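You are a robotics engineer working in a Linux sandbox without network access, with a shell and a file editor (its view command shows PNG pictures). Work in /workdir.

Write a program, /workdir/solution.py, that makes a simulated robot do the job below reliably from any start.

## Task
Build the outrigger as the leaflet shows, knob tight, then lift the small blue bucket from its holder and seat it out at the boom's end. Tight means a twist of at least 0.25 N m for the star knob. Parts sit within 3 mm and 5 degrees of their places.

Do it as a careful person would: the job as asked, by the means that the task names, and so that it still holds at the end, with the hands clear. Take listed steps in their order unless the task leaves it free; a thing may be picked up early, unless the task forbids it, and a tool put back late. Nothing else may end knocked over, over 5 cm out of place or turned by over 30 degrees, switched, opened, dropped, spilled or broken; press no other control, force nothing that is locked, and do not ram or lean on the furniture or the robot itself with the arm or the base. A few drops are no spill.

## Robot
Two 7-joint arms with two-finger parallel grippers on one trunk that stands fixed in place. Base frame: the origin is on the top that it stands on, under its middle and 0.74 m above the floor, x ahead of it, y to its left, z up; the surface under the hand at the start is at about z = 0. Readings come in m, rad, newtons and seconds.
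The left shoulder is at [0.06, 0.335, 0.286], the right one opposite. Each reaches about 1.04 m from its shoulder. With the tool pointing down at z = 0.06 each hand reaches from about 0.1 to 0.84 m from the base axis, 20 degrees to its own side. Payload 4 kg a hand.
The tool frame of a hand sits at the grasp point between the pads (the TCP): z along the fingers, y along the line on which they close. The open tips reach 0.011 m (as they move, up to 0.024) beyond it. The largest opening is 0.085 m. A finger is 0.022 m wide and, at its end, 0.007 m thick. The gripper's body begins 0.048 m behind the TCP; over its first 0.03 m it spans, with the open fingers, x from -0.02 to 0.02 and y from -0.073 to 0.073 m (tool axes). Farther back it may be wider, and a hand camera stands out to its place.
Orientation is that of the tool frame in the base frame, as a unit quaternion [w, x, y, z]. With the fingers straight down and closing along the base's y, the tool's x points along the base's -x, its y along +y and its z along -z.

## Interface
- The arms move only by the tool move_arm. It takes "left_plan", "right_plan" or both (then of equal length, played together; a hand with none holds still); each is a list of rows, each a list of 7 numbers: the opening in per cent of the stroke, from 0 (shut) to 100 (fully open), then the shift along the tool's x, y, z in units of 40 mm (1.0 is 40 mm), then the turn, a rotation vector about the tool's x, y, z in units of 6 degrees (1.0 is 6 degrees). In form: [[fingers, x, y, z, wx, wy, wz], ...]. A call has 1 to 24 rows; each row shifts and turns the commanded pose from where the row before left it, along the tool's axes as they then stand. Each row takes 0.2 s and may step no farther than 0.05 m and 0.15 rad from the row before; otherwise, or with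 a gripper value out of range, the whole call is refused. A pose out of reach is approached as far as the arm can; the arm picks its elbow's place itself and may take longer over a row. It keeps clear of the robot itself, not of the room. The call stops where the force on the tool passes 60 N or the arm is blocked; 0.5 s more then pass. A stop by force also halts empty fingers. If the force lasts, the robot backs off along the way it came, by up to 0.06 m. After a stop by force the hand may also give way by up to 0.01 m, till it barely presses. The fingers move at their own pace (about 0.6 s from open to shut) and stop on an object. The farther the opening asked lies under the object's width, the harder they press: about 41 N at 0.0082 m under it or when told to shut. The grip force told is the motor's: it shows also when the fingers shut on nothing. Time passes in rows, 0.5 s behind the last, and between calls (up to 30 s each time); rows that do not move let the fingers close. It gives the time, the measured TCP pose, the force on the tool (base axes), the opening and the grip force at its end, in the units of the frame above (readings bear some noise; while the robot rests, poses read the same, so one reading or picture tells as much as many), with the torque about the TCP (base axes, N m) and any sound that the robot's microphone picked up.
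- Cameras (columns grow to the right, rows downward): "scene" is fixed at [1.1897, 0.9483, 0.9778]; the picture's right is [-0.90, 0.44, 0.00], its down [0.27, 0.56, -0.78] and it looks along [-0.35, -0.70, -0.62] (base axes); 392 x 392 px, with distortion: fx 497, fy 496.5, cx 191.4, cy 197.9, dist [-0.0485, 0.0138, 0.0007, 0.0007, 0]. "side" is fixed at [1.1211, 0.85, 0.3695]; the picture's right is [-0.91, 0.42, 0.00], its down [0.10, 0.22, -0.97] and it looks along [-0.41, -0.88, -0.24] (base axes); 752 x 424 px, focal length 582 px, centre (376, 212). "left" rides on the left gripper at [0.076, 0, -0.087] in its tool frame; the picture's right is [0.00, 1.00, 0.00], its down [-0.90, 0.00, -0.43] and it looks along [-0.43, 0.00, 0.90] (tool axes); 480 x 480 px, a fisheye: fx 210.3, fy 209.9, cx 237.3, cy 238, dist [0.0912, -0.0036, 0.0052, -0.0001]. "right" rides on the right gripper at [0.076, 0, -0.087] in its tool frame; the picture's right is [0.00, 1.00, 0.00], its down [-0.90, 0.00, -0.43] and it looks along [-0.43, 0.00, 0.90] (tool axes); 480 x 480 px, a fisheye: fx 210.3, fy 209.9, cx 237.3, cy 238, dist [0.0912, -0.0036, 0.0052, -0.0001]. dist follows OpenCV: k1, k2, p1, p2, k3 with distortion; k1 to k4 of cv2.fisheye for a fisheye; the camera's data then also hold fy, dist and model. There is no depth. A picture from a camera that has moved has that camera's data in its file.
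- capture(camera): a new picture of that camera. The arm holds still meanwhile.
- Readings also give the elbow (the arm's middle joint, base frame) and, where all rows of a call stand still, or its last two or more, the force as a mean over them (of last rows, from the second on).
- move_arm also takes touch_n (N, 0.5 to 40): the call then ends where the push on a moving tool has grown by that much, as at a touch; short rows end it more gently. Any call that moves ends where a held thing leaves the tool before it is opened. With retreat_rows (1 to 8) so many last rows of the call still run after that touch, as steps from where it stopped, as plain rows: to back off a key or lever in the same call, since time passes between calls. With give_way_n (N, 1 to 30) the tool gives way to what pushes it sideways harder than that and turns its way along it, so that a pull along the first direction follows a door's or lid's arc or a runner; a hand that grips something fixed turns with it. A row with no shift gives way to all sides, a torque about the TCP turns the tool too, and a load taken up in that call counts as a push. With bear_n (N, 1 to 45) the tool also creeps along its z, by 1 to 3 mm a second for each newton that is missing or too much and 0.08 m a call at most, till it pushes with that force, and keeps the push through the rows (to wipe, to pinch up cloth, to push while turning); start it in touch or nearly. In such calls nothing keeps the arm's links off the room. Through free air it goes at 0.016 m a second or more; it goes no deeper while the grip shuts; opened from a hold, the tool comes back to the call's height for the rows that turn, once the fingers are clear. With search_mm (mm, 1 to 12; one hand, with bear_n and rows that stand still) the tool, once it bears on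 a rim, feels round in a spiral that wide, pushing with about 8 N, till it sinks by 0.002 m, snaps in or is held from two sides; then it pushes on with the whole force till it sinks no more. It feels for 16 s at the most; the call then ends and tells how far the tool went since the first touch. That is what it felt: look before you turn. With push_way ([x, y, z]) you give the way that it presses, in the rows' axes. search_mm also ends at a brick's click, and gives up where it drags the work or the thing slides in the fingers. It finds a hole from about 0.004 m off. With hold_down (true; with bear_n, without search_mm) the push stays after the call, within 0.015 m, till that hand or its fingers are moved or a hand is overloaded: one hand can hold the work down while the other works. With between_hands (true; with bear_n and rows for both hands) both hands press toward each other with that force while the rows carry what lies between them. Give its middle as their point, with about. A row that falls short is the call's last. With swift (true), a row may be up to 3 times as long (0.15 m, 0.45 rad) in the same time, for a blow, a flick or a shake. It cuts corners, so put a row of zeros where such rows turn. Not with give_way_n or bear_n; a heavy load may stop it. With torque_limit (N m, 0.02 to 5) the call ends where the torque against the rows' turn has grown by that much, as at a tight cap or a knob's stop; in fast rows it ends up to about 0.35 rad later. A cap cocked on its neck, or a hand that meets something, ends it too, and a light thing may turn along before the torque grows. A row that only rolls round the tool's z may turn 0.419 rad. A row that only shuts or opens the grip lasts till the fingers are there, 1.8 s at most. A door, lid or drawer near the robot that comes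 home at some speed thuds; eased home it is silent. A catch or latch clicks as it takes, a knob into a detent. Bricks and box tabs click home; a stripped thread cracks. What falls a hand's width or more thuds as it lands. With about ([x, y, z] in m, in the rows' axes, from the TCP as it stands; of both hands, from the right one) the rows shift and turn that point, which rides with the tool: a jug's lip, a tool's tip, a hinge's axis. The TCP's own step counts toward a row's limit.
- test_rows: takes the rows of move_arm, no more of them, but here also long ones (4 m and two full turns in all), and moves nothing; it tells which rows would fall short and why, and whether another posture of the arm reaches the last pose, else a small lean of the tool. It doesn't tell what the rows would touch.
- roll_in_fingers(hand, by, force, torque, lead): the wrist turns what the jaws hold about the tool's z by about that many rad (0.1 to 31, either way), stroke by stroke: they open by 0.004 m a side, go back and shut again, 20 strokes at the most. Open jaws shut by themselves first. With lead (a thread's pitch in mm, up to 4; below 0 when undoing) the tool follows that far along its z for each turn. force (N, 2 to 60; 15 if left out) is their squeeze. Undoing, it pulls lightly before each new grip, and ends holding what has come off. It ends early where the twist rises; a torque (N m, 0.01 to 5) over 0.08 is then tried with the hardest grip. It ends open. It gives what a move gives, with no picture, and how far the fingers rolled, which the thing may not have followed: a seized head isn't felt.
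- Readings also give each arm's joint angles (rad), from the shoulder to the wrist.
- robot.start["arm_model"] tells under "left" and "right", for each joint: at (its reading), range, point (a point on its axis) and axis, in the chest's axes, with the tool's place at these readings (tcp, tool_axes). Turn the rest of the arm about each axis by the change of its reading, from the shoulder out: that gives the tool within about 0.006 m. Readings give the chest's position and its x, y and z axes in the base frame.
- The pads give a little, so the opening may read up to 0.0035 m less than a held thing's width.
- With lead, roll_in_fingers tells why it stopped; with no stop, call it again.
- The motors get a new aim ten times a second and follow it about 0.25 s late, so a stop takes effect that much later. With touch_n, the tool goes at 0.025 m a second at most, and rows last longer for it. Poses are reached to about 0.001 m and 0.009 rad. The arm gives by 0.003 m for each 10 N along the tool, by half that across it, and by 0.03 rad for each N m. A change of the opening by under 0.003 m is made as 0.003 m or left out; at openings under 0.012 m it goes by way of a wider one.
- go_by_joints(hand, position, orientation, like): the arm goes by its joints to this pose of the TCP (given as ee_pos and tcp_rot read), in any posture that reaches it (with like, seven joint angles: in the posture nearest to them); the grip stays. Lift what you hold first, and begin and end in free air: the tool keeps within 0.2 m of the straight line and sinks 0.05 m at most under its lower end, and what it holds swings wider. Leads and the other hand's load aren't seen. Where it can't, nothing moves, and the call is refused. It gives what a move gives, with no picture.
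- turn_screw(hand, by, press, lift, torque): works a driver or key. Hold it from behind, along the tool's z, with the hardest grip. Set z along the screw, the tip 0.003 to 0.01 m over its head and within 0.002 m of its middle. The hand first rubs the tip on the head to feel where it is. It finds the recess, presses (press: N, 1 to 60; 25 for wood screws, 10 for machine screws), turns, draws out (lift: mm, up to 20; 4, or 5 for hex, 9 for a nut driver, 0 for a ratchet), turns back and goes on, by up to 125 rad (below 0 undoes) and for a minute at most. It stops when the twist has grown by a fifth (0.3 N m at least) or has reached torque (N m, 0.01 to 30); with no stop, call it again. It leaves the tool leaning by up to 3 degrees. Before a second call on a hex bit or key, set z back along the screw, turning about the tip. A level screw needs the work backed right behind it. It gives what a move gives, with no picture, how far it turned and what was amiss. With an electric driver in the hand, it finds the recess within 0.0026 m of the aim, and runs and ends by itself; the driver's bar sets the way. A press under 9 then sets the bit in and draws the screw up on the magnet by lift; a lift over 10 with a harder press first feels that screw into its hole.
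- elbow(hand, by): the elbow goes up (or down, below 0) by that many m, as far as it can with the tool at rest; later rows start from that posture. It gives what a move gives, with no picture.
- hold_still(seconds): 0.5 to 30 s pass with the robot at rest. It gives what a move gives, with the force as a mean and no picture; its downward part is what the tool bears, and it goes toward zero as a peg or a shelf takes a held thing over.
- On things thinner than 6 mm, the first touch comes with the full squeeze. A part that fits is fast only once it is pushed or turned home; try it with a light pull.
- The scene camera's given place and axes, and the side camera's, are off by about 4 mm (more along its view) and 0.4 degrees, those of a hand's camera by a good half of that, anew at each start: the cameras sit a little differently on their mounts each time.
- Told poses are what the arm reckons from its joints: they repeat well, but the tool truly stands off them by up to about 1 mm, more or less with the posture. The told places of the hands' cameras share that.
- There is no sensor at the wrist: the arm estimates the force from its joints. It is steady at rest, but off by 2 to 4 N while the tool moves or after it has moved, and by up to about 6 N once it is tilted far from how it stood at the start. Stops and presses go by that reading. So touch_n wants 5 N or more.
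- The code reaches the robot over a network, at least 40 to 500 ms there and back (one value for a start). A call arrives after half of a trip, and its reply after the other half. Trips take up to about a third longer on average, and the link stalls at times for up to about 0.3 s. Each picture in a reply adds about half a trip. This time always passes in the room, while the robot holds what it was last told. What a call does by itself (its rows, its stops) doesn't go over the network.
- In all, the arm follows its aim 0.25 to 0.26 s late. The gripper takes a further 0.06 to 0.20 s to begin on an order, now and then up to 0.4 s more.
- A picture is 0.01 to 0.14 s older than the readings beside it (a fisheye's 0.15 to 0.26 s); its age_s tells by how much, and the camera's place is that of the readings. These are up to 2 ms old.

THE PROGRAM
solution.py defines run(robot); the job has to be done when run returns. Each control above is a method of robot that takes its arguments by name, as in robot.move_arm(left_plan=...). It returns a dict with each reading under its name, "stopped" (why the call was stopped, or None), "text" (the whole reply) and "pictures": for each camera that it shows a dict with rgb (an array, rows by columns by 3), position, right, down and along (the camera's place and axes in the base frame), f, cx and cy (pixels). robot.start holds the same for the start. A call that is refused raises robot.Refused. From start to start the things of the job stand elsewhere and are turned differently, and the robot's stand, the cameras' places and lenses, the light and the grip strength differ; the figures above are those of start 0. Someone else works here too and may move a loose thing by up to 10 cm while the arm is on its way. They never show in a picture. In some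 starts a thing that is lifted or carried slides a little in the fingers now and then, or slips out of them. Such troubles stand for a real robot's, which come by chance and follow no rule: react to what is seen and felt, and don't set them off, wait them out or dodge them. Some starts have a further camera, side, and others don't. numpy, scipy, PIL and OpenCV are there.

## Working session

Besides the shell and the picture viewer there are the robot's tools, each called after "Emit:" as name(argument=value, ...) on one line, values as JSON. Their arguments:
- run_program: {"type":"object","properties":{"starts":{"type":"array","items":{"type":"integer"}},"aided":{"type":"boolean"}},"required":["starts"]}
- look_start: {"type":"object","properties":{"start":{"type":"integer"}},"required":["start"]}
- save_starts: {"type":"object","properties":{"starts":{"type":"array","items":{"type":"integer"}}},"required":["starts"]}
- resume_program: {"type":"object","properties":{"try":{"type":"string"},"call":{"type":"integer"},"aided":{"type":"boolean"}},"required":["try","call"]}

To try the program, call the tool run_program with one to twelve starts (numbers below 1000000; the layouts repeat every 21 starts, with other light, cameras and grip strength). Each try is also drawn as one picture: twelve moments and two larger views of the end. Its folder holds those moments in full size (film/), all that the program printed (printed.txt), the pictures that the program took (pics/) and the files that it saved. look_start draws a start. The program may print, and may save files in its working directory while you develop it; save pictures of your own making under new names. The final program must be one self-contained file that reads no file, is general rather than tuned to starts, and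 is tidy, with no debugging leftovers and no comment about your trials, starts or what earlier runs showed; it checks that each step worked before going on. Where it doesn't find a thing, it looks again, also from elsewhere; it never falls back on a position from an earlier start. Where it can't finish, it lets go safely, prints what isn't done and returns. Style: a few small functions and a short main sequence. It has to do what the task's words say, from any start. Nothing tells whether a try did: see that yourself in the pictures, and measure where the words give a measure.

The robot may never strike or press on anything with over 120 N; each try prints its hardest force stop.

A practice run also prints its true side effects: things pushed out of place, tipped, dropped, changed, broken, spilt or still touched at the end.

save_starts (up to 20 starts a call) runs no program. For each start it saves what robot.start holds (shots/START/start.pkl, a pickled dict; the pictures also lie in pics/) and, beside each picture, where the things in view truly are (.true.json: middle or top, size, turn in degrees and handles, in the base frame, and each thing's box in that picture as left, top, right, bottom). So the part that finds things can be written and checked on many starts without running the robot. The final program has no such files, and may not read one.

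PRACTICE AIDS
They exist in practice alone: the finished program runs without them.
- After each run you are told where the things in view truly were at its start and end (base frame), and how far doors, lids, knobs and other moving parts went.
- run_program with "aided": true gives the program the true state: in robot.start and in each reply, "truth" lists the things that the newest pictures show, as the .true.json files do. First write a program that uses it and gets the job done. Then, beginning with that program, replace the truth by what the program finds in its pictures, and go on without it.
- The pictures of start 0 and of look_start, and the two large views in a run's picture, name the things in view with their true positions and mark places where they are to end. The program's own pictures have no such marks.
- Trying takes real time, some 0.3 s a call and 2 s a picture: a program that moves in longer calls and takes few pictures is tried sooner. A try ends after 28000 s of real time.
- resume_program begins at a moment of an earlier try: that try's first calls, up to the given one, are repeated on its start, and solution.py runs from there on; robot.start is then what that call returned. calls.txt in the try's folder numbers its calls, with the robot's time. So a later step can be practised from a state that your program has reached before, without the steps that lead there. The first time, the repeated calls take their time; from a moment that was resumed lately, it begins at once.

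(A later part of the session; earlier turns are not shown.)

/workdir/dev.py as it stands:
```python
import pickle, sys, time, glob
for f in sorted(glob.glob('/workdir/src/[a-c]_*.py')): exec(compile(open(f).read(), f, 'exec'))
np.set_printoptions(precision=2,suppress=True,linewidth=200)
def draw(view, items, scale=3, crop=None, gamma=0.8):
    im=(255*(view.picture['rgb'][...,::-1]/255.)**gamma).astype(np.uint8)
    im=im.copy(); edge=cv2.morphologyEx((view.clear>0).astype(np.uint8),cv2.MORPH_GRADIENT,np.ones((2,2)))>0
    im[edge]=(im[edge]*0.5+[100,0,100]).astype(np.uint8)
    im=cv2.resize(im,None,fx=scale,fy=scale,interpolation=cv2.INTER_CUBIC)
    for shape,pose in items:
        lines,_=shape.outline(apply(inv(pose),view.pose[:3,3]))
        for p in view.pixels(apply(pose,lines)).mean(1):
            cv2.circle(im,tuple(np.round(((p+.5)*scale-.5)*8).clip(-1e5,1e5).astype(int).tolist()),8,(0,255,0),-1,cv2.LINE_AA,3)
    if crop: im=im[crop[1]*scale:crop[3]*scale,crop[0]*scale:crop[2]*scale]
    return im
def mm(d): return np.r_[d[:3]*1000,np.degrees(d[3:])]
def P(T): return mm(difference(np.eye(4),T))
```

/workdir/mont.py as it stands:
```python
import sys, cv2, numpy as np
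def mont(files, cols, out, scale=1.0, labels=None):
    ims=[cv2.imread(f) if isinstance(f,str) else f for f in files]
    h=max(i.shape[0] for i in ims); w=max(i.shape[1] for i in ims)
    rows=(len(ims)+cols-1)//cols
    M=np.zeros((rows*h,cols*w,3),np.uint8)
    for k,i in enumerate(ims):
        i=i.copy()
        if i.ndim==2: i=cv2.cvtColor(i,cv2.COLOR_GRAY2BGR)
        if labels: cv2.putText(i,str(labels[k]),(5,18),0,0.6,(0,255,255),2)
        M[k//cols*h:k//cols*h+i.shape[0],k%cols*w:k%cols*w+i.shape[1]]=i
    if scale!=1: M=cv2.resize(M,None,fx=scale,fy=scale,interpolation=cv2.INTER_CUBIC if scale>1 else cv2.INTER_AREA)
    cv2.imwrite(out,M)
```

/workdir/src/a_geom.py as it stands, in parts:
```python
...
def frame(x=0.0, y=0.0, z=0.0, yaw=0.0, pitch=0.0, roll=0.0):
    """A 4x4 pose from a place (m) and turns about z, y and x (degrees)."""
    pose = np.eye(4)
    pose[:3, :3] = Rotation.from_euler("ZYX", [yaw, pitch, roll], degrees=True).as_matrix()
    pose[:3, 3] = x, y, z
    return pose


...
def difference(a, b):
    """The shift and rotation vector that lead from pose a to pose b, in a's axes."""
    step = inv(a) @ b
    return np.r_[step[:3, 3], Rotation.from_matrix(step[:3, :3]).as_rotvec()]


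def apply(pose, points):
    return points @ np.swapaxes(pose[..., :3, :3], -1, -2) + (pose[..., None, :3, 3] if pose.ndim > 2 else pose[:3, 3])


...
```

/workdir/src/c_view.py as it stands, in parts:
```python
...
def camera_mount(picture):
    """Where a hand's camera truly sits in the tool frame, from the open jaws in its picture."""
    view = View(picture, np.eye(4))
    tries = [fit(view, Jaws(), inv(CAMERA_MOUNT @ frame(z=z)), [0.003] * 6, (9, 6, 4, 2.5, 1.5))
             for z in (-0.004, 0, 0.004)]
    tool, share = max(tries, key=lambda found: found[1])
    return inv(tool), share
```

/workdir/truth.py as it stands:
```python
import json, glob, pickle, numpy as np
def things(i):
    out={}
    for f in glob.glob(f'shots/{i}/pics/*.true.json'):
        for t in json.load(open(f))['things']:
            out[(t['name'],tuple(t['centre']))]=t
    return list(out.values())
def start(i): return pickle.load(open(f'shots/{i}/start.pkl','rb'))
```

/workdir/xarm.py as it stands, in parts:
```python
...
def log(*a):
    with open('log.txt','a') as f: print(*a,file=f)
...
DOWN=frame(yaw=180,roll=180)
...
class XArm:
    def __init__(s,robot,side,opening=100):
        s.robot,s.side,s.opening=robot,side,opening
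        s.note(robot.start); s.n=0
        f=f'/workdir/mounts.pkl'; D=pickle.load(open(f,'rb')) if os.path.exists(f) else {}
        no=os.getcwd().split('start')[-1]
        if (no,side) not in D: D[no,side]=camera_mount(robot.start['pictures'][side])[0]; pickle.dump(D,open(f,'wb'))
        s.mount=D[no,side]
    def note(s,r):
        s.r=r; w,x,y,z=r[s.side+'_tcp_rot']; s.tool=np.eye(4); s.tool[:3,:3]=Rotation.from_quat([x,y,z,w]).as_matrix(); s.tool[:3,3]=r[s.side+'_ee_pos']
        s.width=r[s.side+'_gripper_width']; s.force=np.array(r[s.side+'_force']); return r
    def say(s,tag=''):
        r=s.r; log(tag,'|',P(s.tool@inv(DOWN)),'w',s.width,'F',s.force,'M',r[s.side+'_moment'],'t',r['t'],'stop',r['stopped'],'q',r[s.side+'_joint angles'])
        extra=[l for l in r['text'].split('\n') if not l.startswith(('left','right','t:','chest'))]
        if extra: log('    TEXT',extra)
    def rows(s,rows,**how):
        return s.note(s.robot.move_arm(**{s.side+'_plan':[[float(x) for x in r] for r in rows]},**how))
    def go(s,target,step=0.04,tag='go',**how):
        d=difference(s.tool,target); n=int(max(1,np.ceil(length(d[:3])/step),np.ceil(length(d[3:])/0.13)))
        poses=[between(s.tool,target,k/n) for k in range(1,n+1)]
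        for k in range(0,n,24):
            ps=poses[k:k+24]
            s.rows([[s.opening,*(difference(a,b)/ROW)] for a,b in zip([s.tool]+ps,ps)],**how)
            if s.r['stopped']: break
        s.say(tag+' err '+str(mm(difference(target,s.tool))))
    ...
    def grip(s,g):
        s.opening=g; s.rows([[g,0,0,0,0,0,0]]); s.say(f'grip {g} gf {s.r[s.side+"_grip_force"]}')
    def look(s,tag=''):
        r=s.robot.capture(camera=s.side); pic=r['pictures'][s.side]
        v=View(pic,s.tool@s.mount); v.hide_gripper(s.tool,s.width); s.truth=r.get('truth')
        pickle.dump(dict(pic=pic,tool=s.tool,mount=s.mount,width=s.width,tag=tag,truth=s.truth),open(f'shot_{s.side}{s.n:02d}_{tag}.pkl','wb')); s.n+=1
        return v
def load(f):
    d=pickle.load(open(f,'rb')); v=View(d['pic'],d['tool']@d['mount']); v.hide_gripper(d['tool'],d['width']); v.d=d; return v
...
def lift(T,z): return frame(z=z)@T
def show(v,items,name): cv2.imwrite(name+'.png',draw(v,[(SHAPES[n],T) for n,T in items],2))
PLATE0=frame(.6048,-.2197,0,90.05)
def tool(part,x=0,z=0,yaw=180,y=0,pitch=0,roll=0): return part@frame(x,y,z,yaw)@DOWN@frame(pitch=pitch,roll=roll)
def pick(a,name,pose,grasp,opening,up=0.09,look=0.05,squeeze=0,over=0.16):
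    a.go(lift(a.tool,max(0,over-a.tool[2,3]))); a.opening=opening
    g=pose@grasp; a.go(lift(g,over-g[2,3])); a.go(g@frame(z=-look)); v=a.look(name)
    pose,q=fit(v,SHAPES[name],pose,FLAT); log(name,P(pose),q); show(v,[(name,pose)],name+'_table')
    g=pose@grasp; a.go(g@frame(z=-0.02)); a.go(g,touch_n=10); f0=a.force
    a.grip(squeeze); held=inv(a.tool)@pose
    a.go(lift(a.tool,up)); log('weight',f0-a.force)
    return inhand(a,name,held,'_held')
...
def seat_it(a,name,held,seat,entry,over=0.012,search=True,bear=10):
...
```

View /workdir/v/a.png

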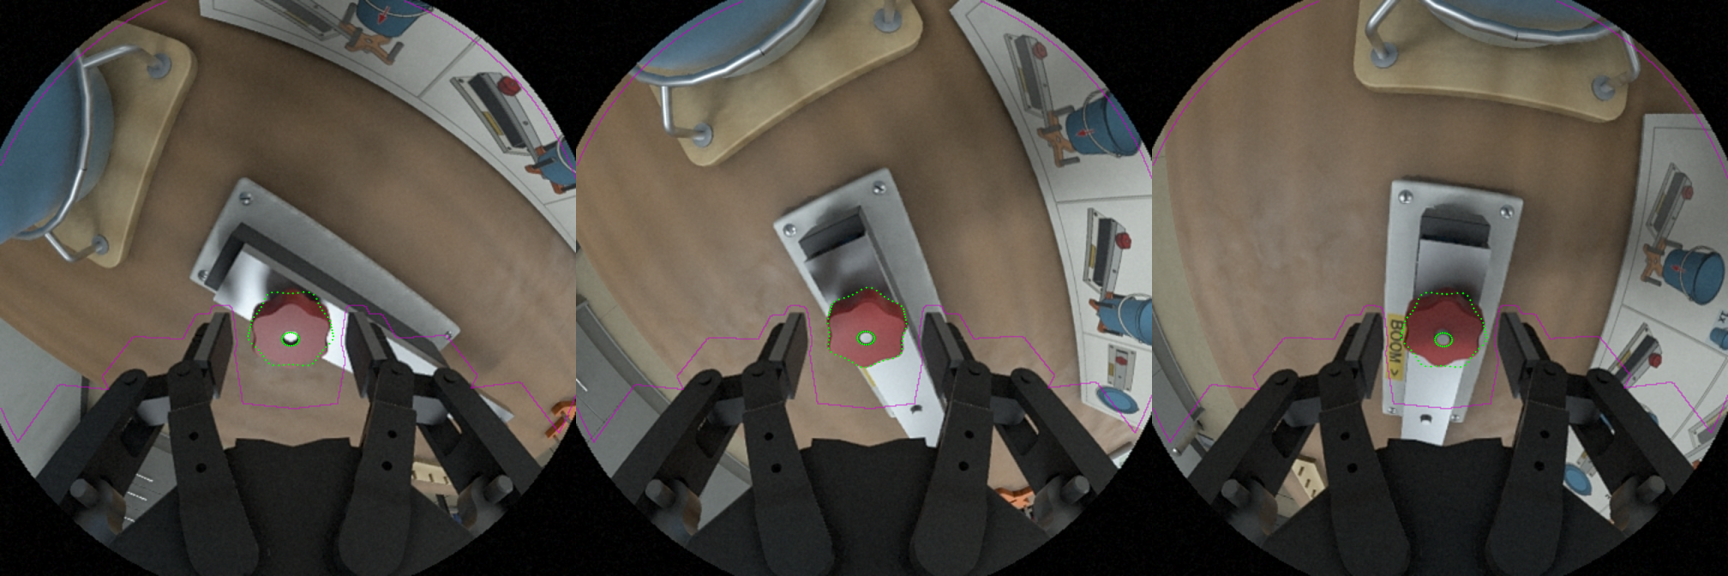

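```bash
cd /workdir && tail -3 runs/011_start0/calls.txt; cat > solution.py <<'E'
import sys; sys.path.insert(0, '/workdir')
from xarm import *
def run(robot):
    a = XArm(robot, 'right', 0)
    seat = PLATE0@frame(-.045,0,.056,-30)
    for k in range(2):
        a.note(robot.roll_in_fingers(hand='right', by=8, force=15, torque=0.5, lead=1.25)); a.say('roll'); log({k:v for k,v in a.r.items() if not k.startswith(('left','right_','chest','text'))}, a.r['right_elbow'])
    # own torque probe
    a.go(tool(PLATE0,-.045,.084,0)); a.grip(0)
    a.rows([[0,0,0,0,0,0,0]]*3); a.say('rest')
    for k in range(3):
        a.rows([[0,0,0,0,0,0,0.25]]*4,torque_limit=0.5); a.say('probe')
        a.rows([[0,0,0,0,0,0,0]]*3); a.say('rest')
    a.grip(70); a.go(lift(a.tool,0.1)); a.go(tool(PLATE0,-.1,.32,0))
    b = XArm(robot, 'left')
    b.go(tool(PLATE0,.3,.3,180)); b.go(tool(PLATE0,.205,.13,180)); v=b.look('boss')
    boom=PLATE0@frame(.07,0,.044); T,q=fit(v,SHAPES['boom'],boom,FREE); log('boom by left',mm(difference(boom,T)),q); show(v,[('boom',T)],'boss')
    boom=T
    held = pick(b,'cross',frame(.529,.314,0,111),tool(np.eye(4),0.045,0.027,0),50,over=0.15,up=0.1)
    seat = PLATE0@frame(.205,0,.056); seat[:2,3]=apply(boom,np.array([.135,0,0]))[:2]
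    held = seat_it(b,'cross',held,seat,0.013)
    b.grip(50); b.go(lift(b.tool,0.06)); b.go(tool(seat,0,0.1,180)); v=b.look('crossset')
    T,q=fit(v,SHAPES['cross'],seat,FREE); log('cross seated',mm(difference(seat,T)),q); show(v,[('cross',T)],'cross_set')
    cross=T
    held = pick(b,'sleeve',frame(.708,.253,0,90),tool(np.eye(4),0,0.066,180),40,over=0.17,up=0.12)
    seat = cross@frame(.0745,0,.014)
    held = seat_it(b,'sleeve',held,seat,0.034)
    b.grip(40); b.go(lift(b.tool,0.06)); v=b.look('sleeveset')
    T,q=fit(v,SHAPES['sleeve'],seat,FREE); log('sleeve seated',mm(difference(seat,T)),q); show(v,[('sleeve',T),('cross',cross)],'sleeve_set')
E
```

```text
66 195.3 s capture
67 255.5 s roll_in_fingers
68 255.6 s capture
```

Emit:
resume_program(try="011_start0", call=67)

```text
start 0: the program crashed; ended at 309 s after 14 calls; force stops 0; side effects: none; picture: runs/012_start0/film.png
truly, at the start (base frame, m): riser block middle [0.528, -0.121, 0.016], turned 89.0 degrees; boom middle [0.755, -0.159, 0.013], turned 93.0 degrees; carrier cross middle [0.529, 0.314, 0.024], turned -159.0 degrees; small bucket middle [0.596, -0.473, 0.082], turned 93.0 degrees; guide sleeve middle [0.854, -0.022, 0.029], turned -43.0 degrees; guide sleeve middle [0.843, 0.149, 0.029], turned -10.0 degrees; guide sleeve middle [0.691, 0.119, 0.029], turned -63.0 degrees; guide sleeve middle [0.708, 0.253, 0.029], turned -96.0 degrees; star knob middle [0.773, -0.427, 0.009], turned -78.0 degrees; outrigger leaflet middle [0.356, -0.217, 0.133], turned 99.0 degrees; small bucket handle middle [0.65, -0.47, 0.109], turned to -25.0 degrees (shut -25.0, open 205.0); small bucket holder middle [0.596, -0.473, 0.03], turned 93.0 degrees; calculator middle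 [0.31, 0.35, 0.01], turned 104.0 degrees
truly, at the end (base frame, m): riser block middle [0.605, -0.22, 0.028], turned 90.0 degrees; boom middle [0.605, -0.151, 0.056], turned 90.0 degrees; carrier cross middle [0.529, 0.314, 0.024], turned -159.0 degrees; small bucket middle [0.596, -0.473, 0.082], turned 93.0 degrees; guide sleeve middle [0.854, -0.022, 0.029], turned -43.0 degrees; guide sleeve middle [0.843, 0.149, 0.029], turned -10.0 degrees; guide sleeve middle [0.691, 0.119, 0.029], turned -63.0 degrees; guide sleeve middle [0.708, 0.253, 0.029], turned -96.0 degrees; star knob middle [0.605, -0.265, 0.065], turned 24.0 degrees; small bucket handle middle [0.65, -0.47, 0.109], turned to -25.0 degrees (shut -25.0, open 205.0); small bucket holder middle [0.596, -0.473, 0.03], turned 93.0 degrees; outrigger leaflet middle [0.358, -0.216, 0.133], turned 99.0 degrees; calculator middle [0.31, 0.35, 0.01], turned 104.0 degrees
truly, parts that move: small bucket handle turns from -25 (shut) to 205 (open) degrees: -25 at the start, -25 to -25 on the way, -25 at the end
Traceback (most recent call last):
  File "solution.py", line 15, in run
    b = XArm(robot, 'left')
  File "/workdir/xarm.py", line 16, in __init__
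    if (no,side) not in D: D[no,side]=camera_mount(robot.start['pictures'][side])[0]; pickle.dump(D,open(f,'wb'))
                                                   ~~~~~~~~~~~~~~~~~~~~~~~^^^^^^
KeyError: 'left'
```

```bash
cd /workdir/runs/012_start0 && cat log.txt | cut -c1-420; tail -3 calls.txt; cd /workdir; python - <<'E'
from dev import *
from truth import *
D=pickle.load(open('mounts.pkl','rb'))
for i in range(40):
    for h in ('left','right'): D[str(i),h]=camera_mount(start(i)['pictures'][h])[0]
pickle.dump(D,open('mounts.pkl','wb'))
s=open('solution.py').read()
a=s.index("    a = XArm"); b=s.index("    b = XArm")
open('solution.py','w').write(s[:a]+s[b:])
E
```

```text
roll | [ 604.   -263.3    84.8    -2.29   -0.    129.93] w 0.0589 F [1.1 1.3 0.6] M [-0.35, 0.27, 0.04] t 281.9 stop the twist at the wrist rose to the torque asked for q [0.267, 0.773, 0.237, 1.475, -0.192, 0.888, -0.852]
    TEXT ['fingers rolled: 2.129', 'strokes: 4', 'stopped: the twist at the wrist rose to the torque asked for']
{'stopped': 'the twist at the wrist rose to the torque asked for', 't': 281.9, 'fingers rolled': 2.129, 'strokes': 4, 'pictures': {}} [0.3459, -0.258, 0.586]
roll | [ 604.   -263.     84.4    -2.      0.57  128.91] w 0.0577 F [ 1.6 -0.7  0.7] M [0.13, 0.34, -0.02] t 293.6 stop the twist at the wrist rose to the torque asked for q [0.274, 0.778, 0.246, 1.466, -0.194, 0.901, -0.873]
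    TEXT ['fingers rolled: 0.017', 'strokes: 2', 'stopped: the twist at the wrist rose to the torque asked for']
{'stopped': 'the twist at the wrist rose to the torque asked for', 't': 293.6, 'fingers rolled': 0.017, 'strokes': 2, 'pictures': {}} [0.347, -0.2551, 0.5841]
go err [-0.6  -0.26 -0.5   0.16  0.   -0.76] | [ 605.1  -264.1    84.5    -0.13   -0.13   90.81] w 0.0397 F [1.9 1.4 4.6] M [-0.11, 0.51, 0.43] t 296.0 stop None q [0.347, 0.806, 0.407, 1.442, -0.356, 0.963, -1.405]
grip 0 gf 38.9 | [ 605.1  -264.1    84.4    -0.13   -0.13   90.49] w 0.0397 F [2.9 1.4 3.3] M [-0.06, 0.52, 0.35] t 296.8 stop None q [0.347, 0.808, 0.408, 1.442, -0.356, 0.963, -1.408]
rest | [ 605.1  -264.1    84.2    -0.13   -0.13   90.4 ] w 0.0397 F [2.3 2.1 4.6] M [-0.1, 0.54, 0.31] t 298.1 stop None q [0.347, 0.808, 0.408, 1.443, -0.358, 0.963, -1.41]
probe | [ 605.   -265.     84.3    -0.     -0.25   88.79] w 0.0397 F [ 3.8  0.2 -0.2] M [0.02, 0.36, -0.1] t 299.2 stop stopped in row 3 (right hand): the torque grew by the amount asked; the commanded pose is now the measured one q [0.347, 0.808, 0.414, 1.445, -0.365, 0.962, -1.431]
    TEXT ['stopped in row 3 (right hand): the torque grew by the amount asked; the commanded pose is now the measured one']
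rest | [ 605.   -265.     84.1    -0.     -0.13   89.19] w 0.0397 F [ 1.4 -0.1  1.6] M [-0.08, 0.42, 0.14] t 300.5 stop None q [0.347, 0.808, 0.412, 1.443, -0.363, 0.963, -1.426]
probe | [ 605.   -264.6    84.     -0.     -0.13   88.7 ] w 0.0397 F [1.9 0.6 1.6] M [-0.05, 0.73, -0.12] t 301.6 stop stopped in row 3 (right hand): the torque grew by the amount asked; the commanded pose is now the measured one q [0.349, 0.808, 0.415, 1.445, -0.365, 0.963, -1.435]
    TEXT ['stopped in row 3 (right hand): the torque grew by the amount asked; the commanded pose is now the measured one']
rest | [ 605.   -264.6    83.9    -0.     -0.13   89.03] w 0.0397 F [1.6 0.2 0.2] M [-0.11, 0.0, 0.05] t 302.8 stop None q [0.349, 0.808, 0.414, 1.443, -0.363, 0.963, -1.429]
probe | [ 605.   -264.5    83.9    -0.     -0.13   87.73] w 0.04 F [ 0.9 -0.5  0.2] M [-0.02, 0.08, -0.17] t 303.9 stop stopped in row 3 (right hand): the torque grew by the amount asked; the commanded pose is now the measured one q [0.353, 0.81, 0.419, 1.443, -0.368, 0.963, -1.449]
    TEXT ['stopped in row 3 (right hand): the torque grew by the amount asked; the commanded pose is now the measured one']
rest | [ 605.   -264.6    83.8    -0.     -0.13   88.22] w 0.04 F [ 0.2 -1.   0.8] M [-0.07, 0.01, -0.01] t 305.2 stop None q [0.351, 0.81, 0.417, 1.443, -0.367, 0.965, -1.442]
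grip 70 gf 0.0 | [ 605.   -264.5    83.7    -0.     -0.13   88.22] w 0.0597 F [ 1.5 -0.5  0. ] M [0.01, 0.32, 0.08] t 306.2 stop None q [0.351, 0.81, 0.417, 1.443, -0.367, 0.963, -1.442]
go err [ 0.6  -0.12 -0.6   0.   -0.   -0.  ] | [ 605.1  -265.1   184.3    -0.     -0.13   88.22] w 0.0597 F [1.1 0.5 0.6] M [-0.28, 0.43, 0.1] t 307.6 stop None q [0.367, 0.686, 0.459, 1.325, -0.307, 1.197, -1.491]
go err [-0.6   0.69  1.   -0.    0.16  0.21] | [ 604.2  -319.1   319.     -0.13    0.13   89.84] w 0.0597 F [ 2.3 -0.8 -1.3] M [0.22, 0.54, -0.08] t 309.1 stop None q [0.253, 0.597, 0.48, 1.033, -0.26, 1.566, -1.419]
79 306.2 s move_arm
80 307.6 s move_arm
81 309.1 s move_arm
```

Emit:
resume_program(try="012_start0", call=81)

```text
start 0: the program ran to its end; ended at 361 s after 41 calls; force stops 0; side effects: none; picture: runs/013_start0/film.png
truly, at the start (base frame, m): riser block middle [0.528, -0.121, 0.016], turned 89.0 degrees; boom middle [0.755, -0.159, 0.013], turned 93.0 degrees; carrier cross middle [0.529, 0.314, 0.024], turned -159.0 degrees; small bucket middle [0.596, -0.473, 0.082], turned 93.0 degrees; guide sleeve middle [0.854, -0.022, 0.029], turned -43.0 degrees; guide sleeve middle [0.843, 0.149, 0.029], turned -10.0 degrees; guide sleeve middle [0.691, 0.119, 0.029], turned -63.0 degrees; guide sleeve middle [0.708, 0.253, 0.029], turned -96.0 degrees; star knob middle [0.773, -0.427, 0.009], turned -78.0 degrees; outrigger leaflet middle [0.356, -0.217, 0.133], turned 99.0 degrees; small bucket handle middle [0.65, -0.47, 0.109], turned to -25.0 degrees (shut -25.0, open 205.0); small bucket holder middle [0.596, -0.473, 0.03], turned 93.0 degrees; calculator middle [0.31, 0.35, 0.01], turned 104.0 degrees
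truly, at the end (base frame, m): riser block middle [0.605, -0.22, 0.028], turned 90.0 degrees; boom middle [0.605, -0.151, 0.056], turned 90.0 degrees; carrier cross middle [0.605, -0.016, 0.08], turned -180.0 degrees; small bucket middle [0.596, -0.473, 0.082], turned 93.0 degrees; guide sleeve middle [0.854, -0.022, 0.029], turned -43.0 degrees; guide sleeve middle [0.843, 0.149, 0.029], turned -10.0 degrees; guide sleeve middle [0.691, 0.119, 0.029], turned -63.0 degrees; guide sleeve middle [0.605, 0.058, 0.099], turned -95.0 degrees; star knob middle [0.605, -0.265, 0.065], turned 24.0 degrees; small bucket handle middle [0.65, -0.47, 0.109], turned to -25.0 degrees (shut -25.0, open 205.0); peg strip middle [0.78, 0.16, 0.013], turned 90.0 degrees; small bucket holder middle [0.596, -0.473, 0.03], turned 93.0 degrees; outrigger leaflet middle [0.358, -0.216, 0.133], turned 99.0 degrees
truly, parts that move: small bucket handle turns from -25 (shut) to 205 (open) degrees: -25 at the start, -25 to -25 on the way, -25 at the end
```

```bash
cd /workdir/runs/013_start0 && grep -v TEXT log.txt | cut -c1-200; python -c "
import sys; sys.path.insert(0,'/workdir')
from mont import mont
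mont(['boss.png','cross_held.png','cross_hover.png','cross_set.png','sleeve_hover.png','sleeve_set.png'],3,'/workdir/v/a.png',0.66)"
```

```text
go err [ 32.65 -58.41 -22.7    0.08  -0.25 -29.54] | [546.1  112.9  322.7   -0.24  -0.12 -60.41] w 0.0853 F [-2.1 -1.5  0.8] M [0.23, -0.22, 0.11] t 311.9 stop None q [-0.058, 1.103, -1.885, 1.045, 1.
go err [ 122.05  -58.11 -185.     -0.08   -0.08  -28.46] | [546.4  107.3  315.    -0.    -0.12 -61.49] w 0.0853 F [ 0.1 -0.5  0.5] M [0.07, -0.09, 0.05] t 312.7 stop None q [-0.044, 1.126, -1.899, 1.0
boom by left [ 1.53  0.3   0.53 -2.25 -0.41 -0.58] 0.7384615384615385
go err [ 0.   -0.    0.1   0.    0.   -0.06] | [546.4  107.3  314.9   -0.    -0.12 -61.44] w 0.0853 F [-0.1 -0.4  0.3] M [0.07, -0.11, 0.05] t 313.8 stop None q [-0.044, 1.126, -1.899, 1.058, 1.306, 2
go err [ 0.76 -0.27  1.6  -0.06 -0.09  0.22] | [513.4  355.4  148.4    0.13  -0.   110.78] w 0.0429 F [-0.2 -0.8 -1.4] M [0.2, 0.01, 0.13] t 319.3 stop None q [-0.735, 0.874, -1.222, 1.695, 0.874, 1.2
go err [ 0.01 -0.56 -0.3   0.06  0.09 -0.03] | [513.4  356.2   77.3   -0.13  -0.   111.03] w 0.0429 F [-1.5 -1.6  1.1] M [0.49, -0.27, 0.01] t 320.5 stop None q [-0.702, 0.972, -1.126, 1.773, 1.0, 1.0
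cross [528.82 315.22  -0.77   0.02   0.   111.09] 0.7403100775193798
go err [ 0.25  0.46  0.34 -0.02  0.18  0.06] | [512.3  356.8   45.9   -0.13   0.13 111.03] w 0.0429 F [-0.6 -2.   0.2] M [0.47, -0.14, 0.09] t 321.6 stop None q [-0.681, 1.014, -1.07, 1.798, 1.054, 1.
go err [-0.34 -0.52 -0.56 -0.02  0.18  0.06] | [513.   357.7   26.8   -0.13   0.13 111.03] w 0.0429 F [-2.   0.4  0.6] M [0.1, -0.46, 0.01] t 323.0 stop None q [-0.67, 1.047, -1.045, 1.805, 1.096, 1.0
grip 0 gf 40.9 | [513.   358.4   26.4   -0.    -0.4  111.03] w 0.0241 F [-1.2 -1.7  0.6] M [0.39, -0.16, 0.01] t 324.8 stop None q [-0.665, 1.044, -1.04, 1.808, 1.101, 0.998, 0.346]
go err [ 0.61 -0.2  -0.3   0.09 -0.06 -0.06] | [513.4  357.9  126.7   -0.    -0.54 111.09] w 0.0241 F [-1.4 -0.3 -2.4] M [0.12, -0.33, 0.09] t 326.1 stop None q [-0.726, 0.899, -1.189, 1.728, 0.915, 1
weight [-0.6  0.7  3. ]
in hand cross [ 0.61 -0.72 -0.59  0.11 -0.02 -0.16] 0.8883495145631068
go err [ 0.12  0.   -0.2  -0.33  0.23 -0.25] | [605.5   32.1  126.9   -0.13  -0.    90.4 ] w 0.0241 F [-1.3 -1.4 -1. ] M [0.4, -0.27, -0.05] t 329.0 stop None q [0.115, 1.127, -1.1, 1.023, 0.948, 1.44
go err [-0.48  0.01  0.24  0.08 -0.01  0.31] | [605.5   32.7  108.5   -0.25  -0.51  89.84] w 0.0241 F [-0.7 -2.  -0.1] M [0.49, -0.2, 0.01] t 329.9 stop None q [0.112, 1.145, -1.084, 1.054, 0.962, 1.4
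in hand cross [ 0.01  0.01 -0.02 -0.11  0.08 -0.03] 0.8300970873786407
go err [ 0.07 -0.35  0.03  0.11 -0.   -0.23] | [605.9   32.1  101.8   -0.13  -0.51  90.4 ] w 0.0241 F [-1.4 -1.9 -1.3] M [0.38, -0.38, 0.01] t 331.0 stop None q [0.11, 1.161, -1.098, 1.054, 0.984, 1.4
insert err [ 0.76  0.14 -1.58  0.19  0.24  0.01] | [605.4   31.4   82.4   -0.38  -0.38  90.16] w 0.0241 F [-1.1 -3.2  0.3] M [0.18, -0.19, 0.15] t 332.5 stop None q [0.106, 1.182, -1.082, 1.077, 0.993
cross rel seat [-0.88  0.07 -1.23 -0.19  0.24 -0.02]
in hand cross [-0.01 -0.    0.06  0.01 -0.08  0.02] 0.8300970873786407
grip 50 gf 0.0 | [605.5   32.    81.1    0.13  -0.64  90.16] w 0.0423 F [-0.8 -1.7 -0.5] M [0.2, -0.2, 0.15] t 334.3 stop None q [0.113, 1.185, -1.077, 1.068, 0.993, 1.37, 0.545]
go err [-0.5  -0.6  -0.39 -0.08  0.08  0.  ] | [606.1   32.5  141.5    0.13  -0.51  90.16] w 0.0423 F [-1.3 -0.3 -1.7] M [0.12, -0.38, 0.0] t 335.3 stop None q [0.12, 1.119, -1.121, 0.998, 0.958, 1.48
go err [ 0.58  0.63 -0.7   0.   -0.16  0.37] | [606.3  -12.6  156.7   -0.13  -0.13 -90.32] w 0.0423 F [ 0.4 -0.5  2.5] M [0.29, 0.04, 0.09] t 341.6 stop None q [0.361, 0.997, -0.565, 0.848, 0.471, 1.3
cross seated [-1.56 -0.05 -1.06 -0.02 -0.2  -0.1 ] 0.9274193548387096
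go err [ 0.4  -0.4   0.8   0.    0.    0.08] | [605.9  -12.2  169.2   -0.13  -0.13 -90.4 ] w 0.0423 F [-2.4 -2.7 -0.2] M [0.51, -0.51, -0.08] t 342.8 stop None q [0.365, 0.984, -0.564, 0.829, 0.464, 1
go err [ 0.   -1.7  -0.2   0.16 -0.32 -0.  ] | [706.3  253.   170.2   -0.38  -0.13 -90.  ] w 0.0345 F [-1.4 -1.7 -1.3] M [0.39, -0.23, 0.0] t 345.0 stop None q [-0.07, 1.011, -0.588, 0.775, 0.487, 1.4
go err [ 1.    0.6  -0.3   0.08  0.57 -0.49] | [708.6  254.   116.3    0.38   0.51 -89.51] w 0.0345 F [0.1 1.6 0.4] M [-0.06, -0.03, 0.15] t 346.0 stop None q [-0.068, 1.058, -0.552, 0.848, 0.497, 1.3
sleeve [707.63 253.35  -0.1   -0.01  -0.    91.6 ] 1.0
go err [-0.44 -0.63  0.1  -0.07 -0.08  0.15] | [707.   252.9   85.8   -0.    -0.13 -88.54] w 0.0345 F [-1.1 -0.8 -0.4] M [0.27, -0.24, 0.15] t 347.3 stop None q [-0.089, 1.084, -0.574, 0.906, 0.525, 1
go err [-0.06  0.28  0.7  -0.15 -0.16  0.15] | [707.9  253.3   65.2   -0.    -0.25 -88.54] w 0.0345 F [-1.1 -1.7  1.9] M [0.43, -0.3, 0.17] t 348.7 stop None q [-0.087, 1.108, -0.562, 0.922, 0.529, 1.
grip 0 gf 40.9 | [708.1  253.1   66.2   -0.    -0.25 -88.54] w 0.0157 F [-1.3 -2.5  1.3] M [0.58, -0.28, 0.09] t 349.8 stop None q [-0.087, 1.107, -0.562, 0.922, 0.529, 1.229, -1.974]
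go err [-0.7   0.08  0.1  -0.   -0.   -0.  ] | [708.2  252.4  186.1   -0.    -0.25 -88.54] w 0.0157 F [-1.7 -0.7  0.1] M [0.11, -0.37, -0.02] t 351.2 stop None q [-0.063, 1.002, -0.59, 0.74, 0.489, 1.
weight [ 0.6 -1.   1.8]
in hand sleeve [-0.61 -0.04 -1.29  0.33 -0.36  0.3 ] 1.0
go err [ 0.66  0.18  0.1   0.17  0.31 -0.09] | [606.    60.9  186.     0.25  -0.25 -90.4 ] w 0.0157 F [-2.4 -2.8 -0.2] M [0.58, -0.4, 0.13] t 353.4 stop None q [0.216, 0.876, -0.585, 1.014, 0.452, 1.3
go err [-0.94  0.39  0.2  -0.31 -0.01 -0.01] | [606.2   59.3  182.6    0.38  -0.89 -90.48] w 0.0157 F [-1.7 -2.2 -0.2] M [0.49, -0.33, 0.01] t 354.2 stop None q [0.213, 0.874, -0.585, 1.03, 0.454, 1.3
in hand sleeve [-0.53 -0.   -1.12  0.11 -0.36  0.26] 1.0
go err [ 0.71 -0.1   0.49  0.12 -0.14  0.21] | [605.6   61.9  176.4   -0.26  -1.02 -90.97] w 0.0157 F [ 1.1 -2.   0.8] M [0.35, 0.1, 0.04] t 355.4 stop None q [0.201, 0.878, -0.588, 1.047, 0.449, 1.31
insert err [-0.31 -0.88  0.1   0.11 -0.13 -0.28] | [604.8   60.9  134.8   -0.25  -1.02 -90.48] w 0.0157 F [-1.1 -2.6  0. ] M [0.34, -0.23, 0.03] t 357.8 stop None q [0.192, 0.92, -0.59, 1.114, 0.482, 
sleeve rel seat [-0.47  1.02 -3.1   0.12  0.14  0.27]
in hand sleeve [-0.71 -0.29 -0.3  -0.27  0.08 -0.08] 1.0
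grip 40 gf 0.1 | [605.2   62.   136.    -0.25  -1.02 -90.48] w 0.0345 F [-0.4 -2.2  0.9] M [0.29, -0.13, 0.07] t 359.2 stop None q [0.188, 0.918, -0.592, 1.114, 0.48, 1.223, -2.307]
go err [-0.4   0.1   0.11 -0.   -0.16 -0.  ] | [605.3   61.6  195.9   -0.38  -1.15 -90.48] w 0.0345 F [-0.8 -1.7 -2.6] M [0.26, -0.19, 0.01] t 360.4 stop None q [0.204, 0.86, -0.592, 1.016, 0.438, 1.3
sleeve seated [-1.85  0.74 -1.67  0.06  0.19 -0.13] 1.0
```

View /workdir/v/a.png

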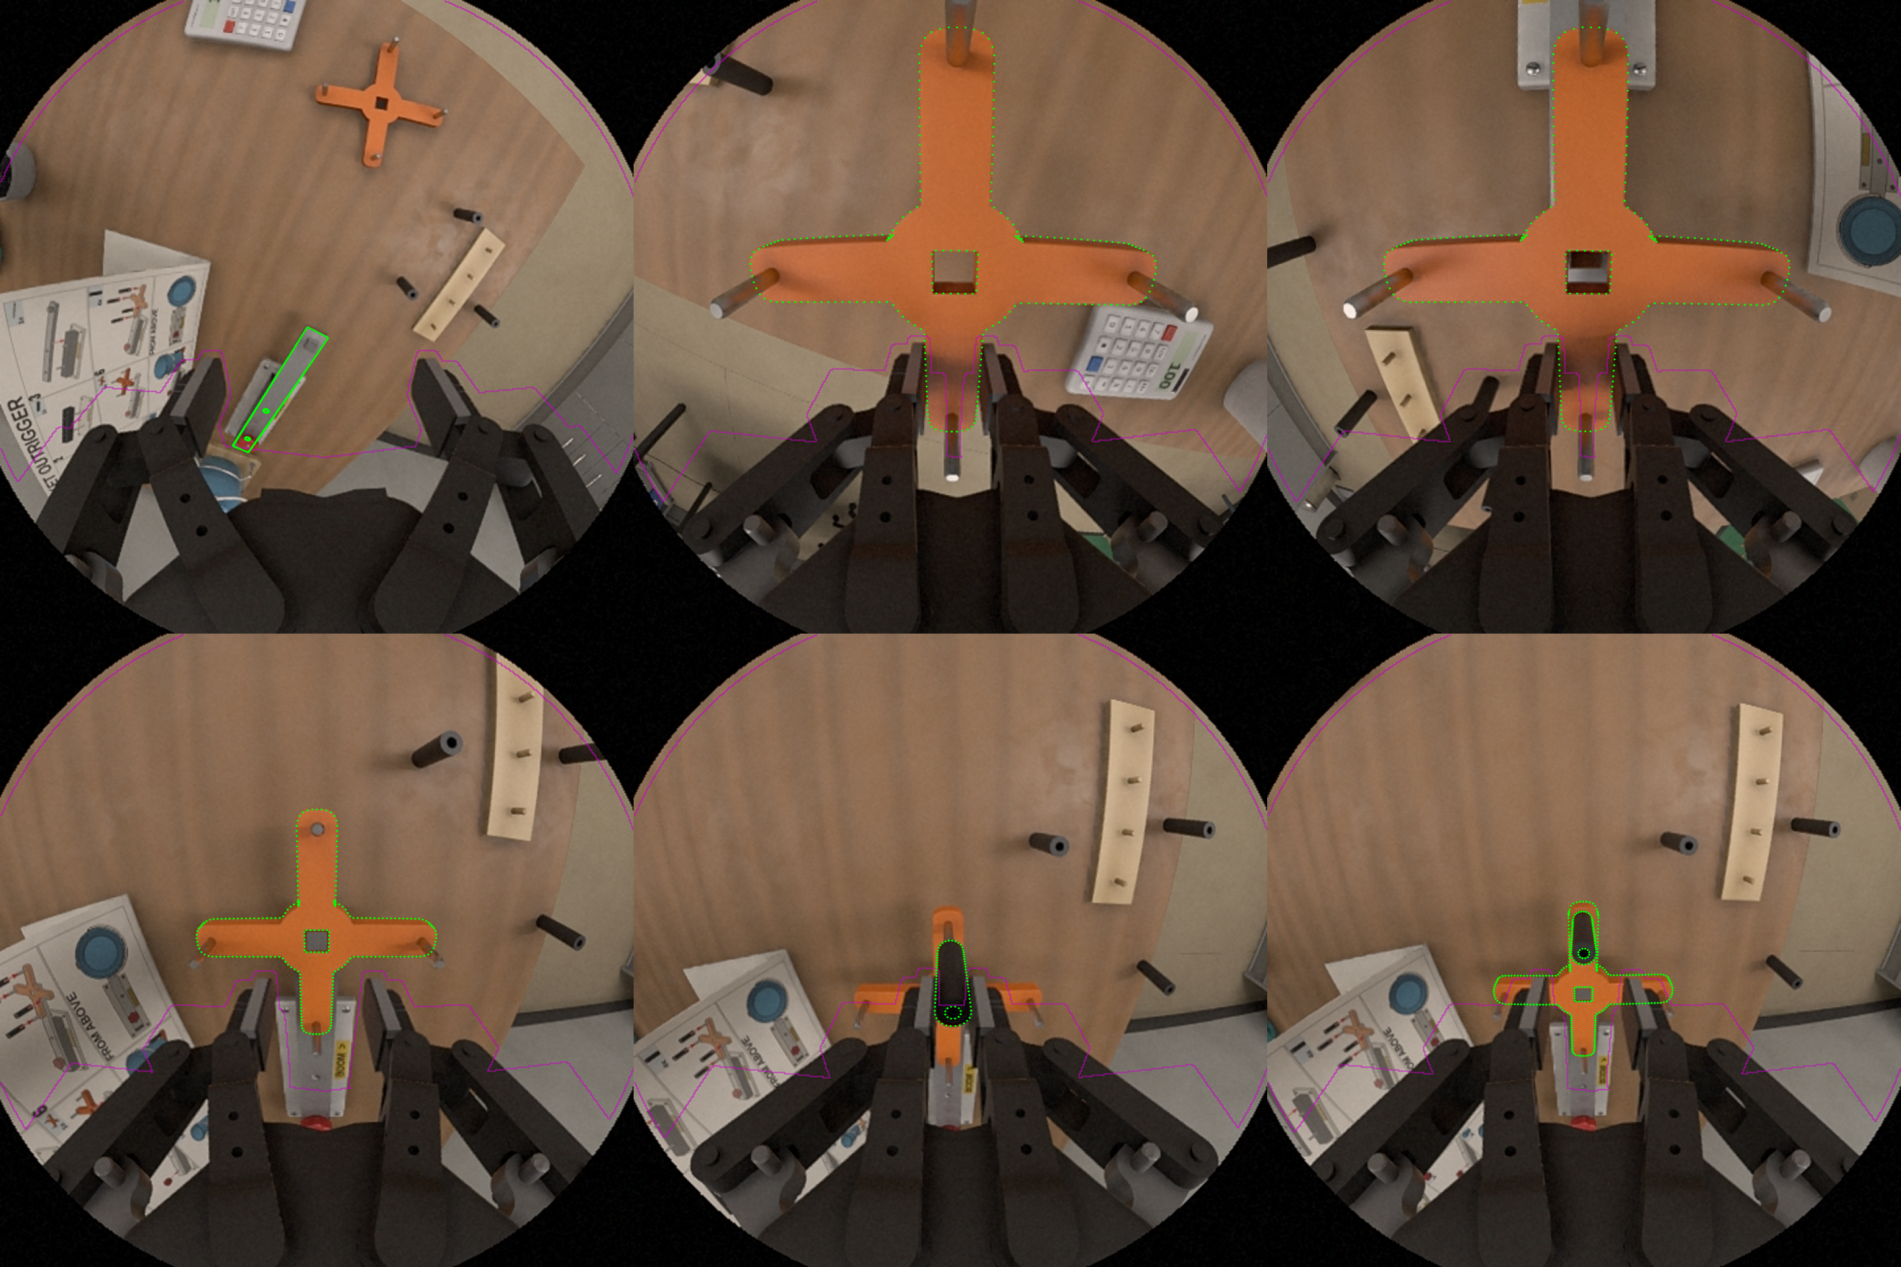

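```bash
cd /workdir && tail -2 runs/013_start0/calls.txt; cat > solution.py <<'E'
import sys; sys.path.insert(0, '/workdir')
from xarm import *
def run(robot):
    b = XArm(robot, 'left', 40)
    cross = frame(.605,-.0158,.056,90)
    for (x,y,tilt),(px,py) in zip([(.691,.119,0),(.843,.149,20),(.854,-.022,33)],[(0,.0742),(0,-.0742),(-.0742,0)]):
        yaw=np.degrees(np.arctan2(y-.335,x-.06))
        sl=frame(x,y,0,yaw); G=frame(0,0,0.046)@frame(yaw=180)@DOWN@frame(pitch=tilt)@frame(z=-0.016)
        log('approach dir',(sl@G)[:3,2])
        held = pick(b,'sleeve',sl,G,40,over=0.15,up=0.11)
        b.note(robot.elbow(hand='left',by=0.1))
        seat = cross@frame(px,py,.014,yaw-90)
        held = seat_it(b,'sleeve',held,seat,0.034)
        b.grip(40); b.go(b.tool@frame(z=-.03)); b.go(lift(b.tool,0.04)); v=b.look('sleeveset')
        T,q=fit(v,SHAPES['sleeve'],seat,FREE); log('sleeve seated',mm(difference(seat,T)),q); show(v,[('sleeve',T),('cross',cross)],'sleeve_set')
    b.go(frame(.5,.3,.3,-30)@DOWN)
    a = XArm(robot, 'right', 50)
    bucket=frame(.596,-.473,.014,93)
    G=frame(0,.0755,.131)@frame(roll=-8.5)@DOWN
    log('approach dir',(bucket@G)[:3,2])
    held=pick(a,'bucket',bucket,G,50,over=.28,up=.15,look=.08)
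    seat=cross@frame(z=.014)
    held = seat_it(a,'bucket',held,seat,0.058,search=False)
    a.grip(50); a.go(a.tool@frame(z=-.08)); v=a.look('bucketset')
    T,q=fit(v,SHAPES['bucket'],seat,FREE); log('bucket seated',mm(difference(seat,T)),q); show(v,[('bucket',T)],'bucket_set')
E
python - <<'E'
import sys; sys.path.insert(0,'/workdir')
from xarm import *
print((frame(0,0,0.046)@frame(yaw=180)@DOWN@frame(pitch=20))[:3,:3], (frame(0,.0755,.131)@frame(roll=-8.5)@DOWN)[:3,:3])
E
```

```text
121 360.4 s move_arm
122 360.5 s capture
[[ 0.94 -0.    0.34]
 [-0.   -1.   -0.  ]
 [ 0.34  0.   -0.94]] [[-1.    0.    0.  ]
 [ 0.    0.99 -0.15]
 [-0.   -0.15 -0.99]]
```

Emit:
resume_program(try="013_start0", call=122)

```text
start 0: the program ran to its end; ended at 466 s after 80 calls; force stops 0; side effects: none; picture: runs/014_start0/film.png
truly, at the start (base frame, m): riser block middle [0.528, -0.121, 0.016], turned 89.0 degrees; boom middle [0.755, -0.159, 0.013], turned 93.0 degrees; carrier cross middle [0.529, 0.314, 0.024], turned -159.0 degrees; small bucket middle [0.596, -0.473, 0.082], turned 93.0 degrees; guide sleeve middle [0.854, -0.022, 0.029], turned -43.0 degrees; guide sleeve middle [0.843, 0.149, 0.029], turned -10.0 degrees; guide sleeve middle [0.691, 0.119, 0.029], turned -63.0 degrees; guide sleeve middle [0.708, 0.253, 0.029], turned -96.0 degrees; star knob middle [0.773, -0.427, 0.009], turned -78.0 degrees; outrigger leaflet middle [0.356, -0.217, 0.133], turned 99.0 degrees; small bucket handle middle [0.65, -0.47, 0.109], turned to -25.0 degrees (shut -25.0, open 205.0); small bucket holder middle [0.596, -0.473, 0.03], turned 93.0 degrees; calculator middle [0.31, 0.35, 0.01], turned 104.0 degrees
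truly, at the end (base frame, m): riser block middle [0.605, -0.22, 0.028], turned 90.0 degrees; boom middle [0.605, -0.151, 0.056], turned 90.0 degrees; carrier cross middle [0.606, -0.016, 0.08], turned 180.0 degrees; small bucket middle [0.609, -0.016, 0.138], turned 90.0 degrees; guide sleeve middle [0.605, -0.09, 0.099], turned -42.0 degrees; guide sleeve middle [0.68, -0.016, 0.099], turned -9.0 degrees; guide sleeve middle [0.532, -0.016, 0.099], turned -62.0 degrees; guide sleeve middle [0.606, 0.058, 0.099], turned -137.0 degrees; star knob middle [0.605, -0.265, 0.065], turned 24.0 degrees; small bucket handle middle [0.664, -0.016, 0.165], turned to -25.0 degrees (shut -25.0, open 205.0); outrigger leaflet middle [0.358, -0.216, 0.133], turned 99.0 degrees; calculator middle [0.31, 0.35, 0.01], turned 104.0 degrees; peg strip middle [0.78, 0.16, 0.013], turned 90.0 degrees
truly, parts that move: small bucket handle turns from -25 (shut) to 205 (open) degrees: -25 at the start, -25 to -25 on the way, -25 at the end; light switch rocker turns from -7 (shut) to 7 (open) degrees: 7 at the start, 7 to 7 on the way, 7 at the end
```

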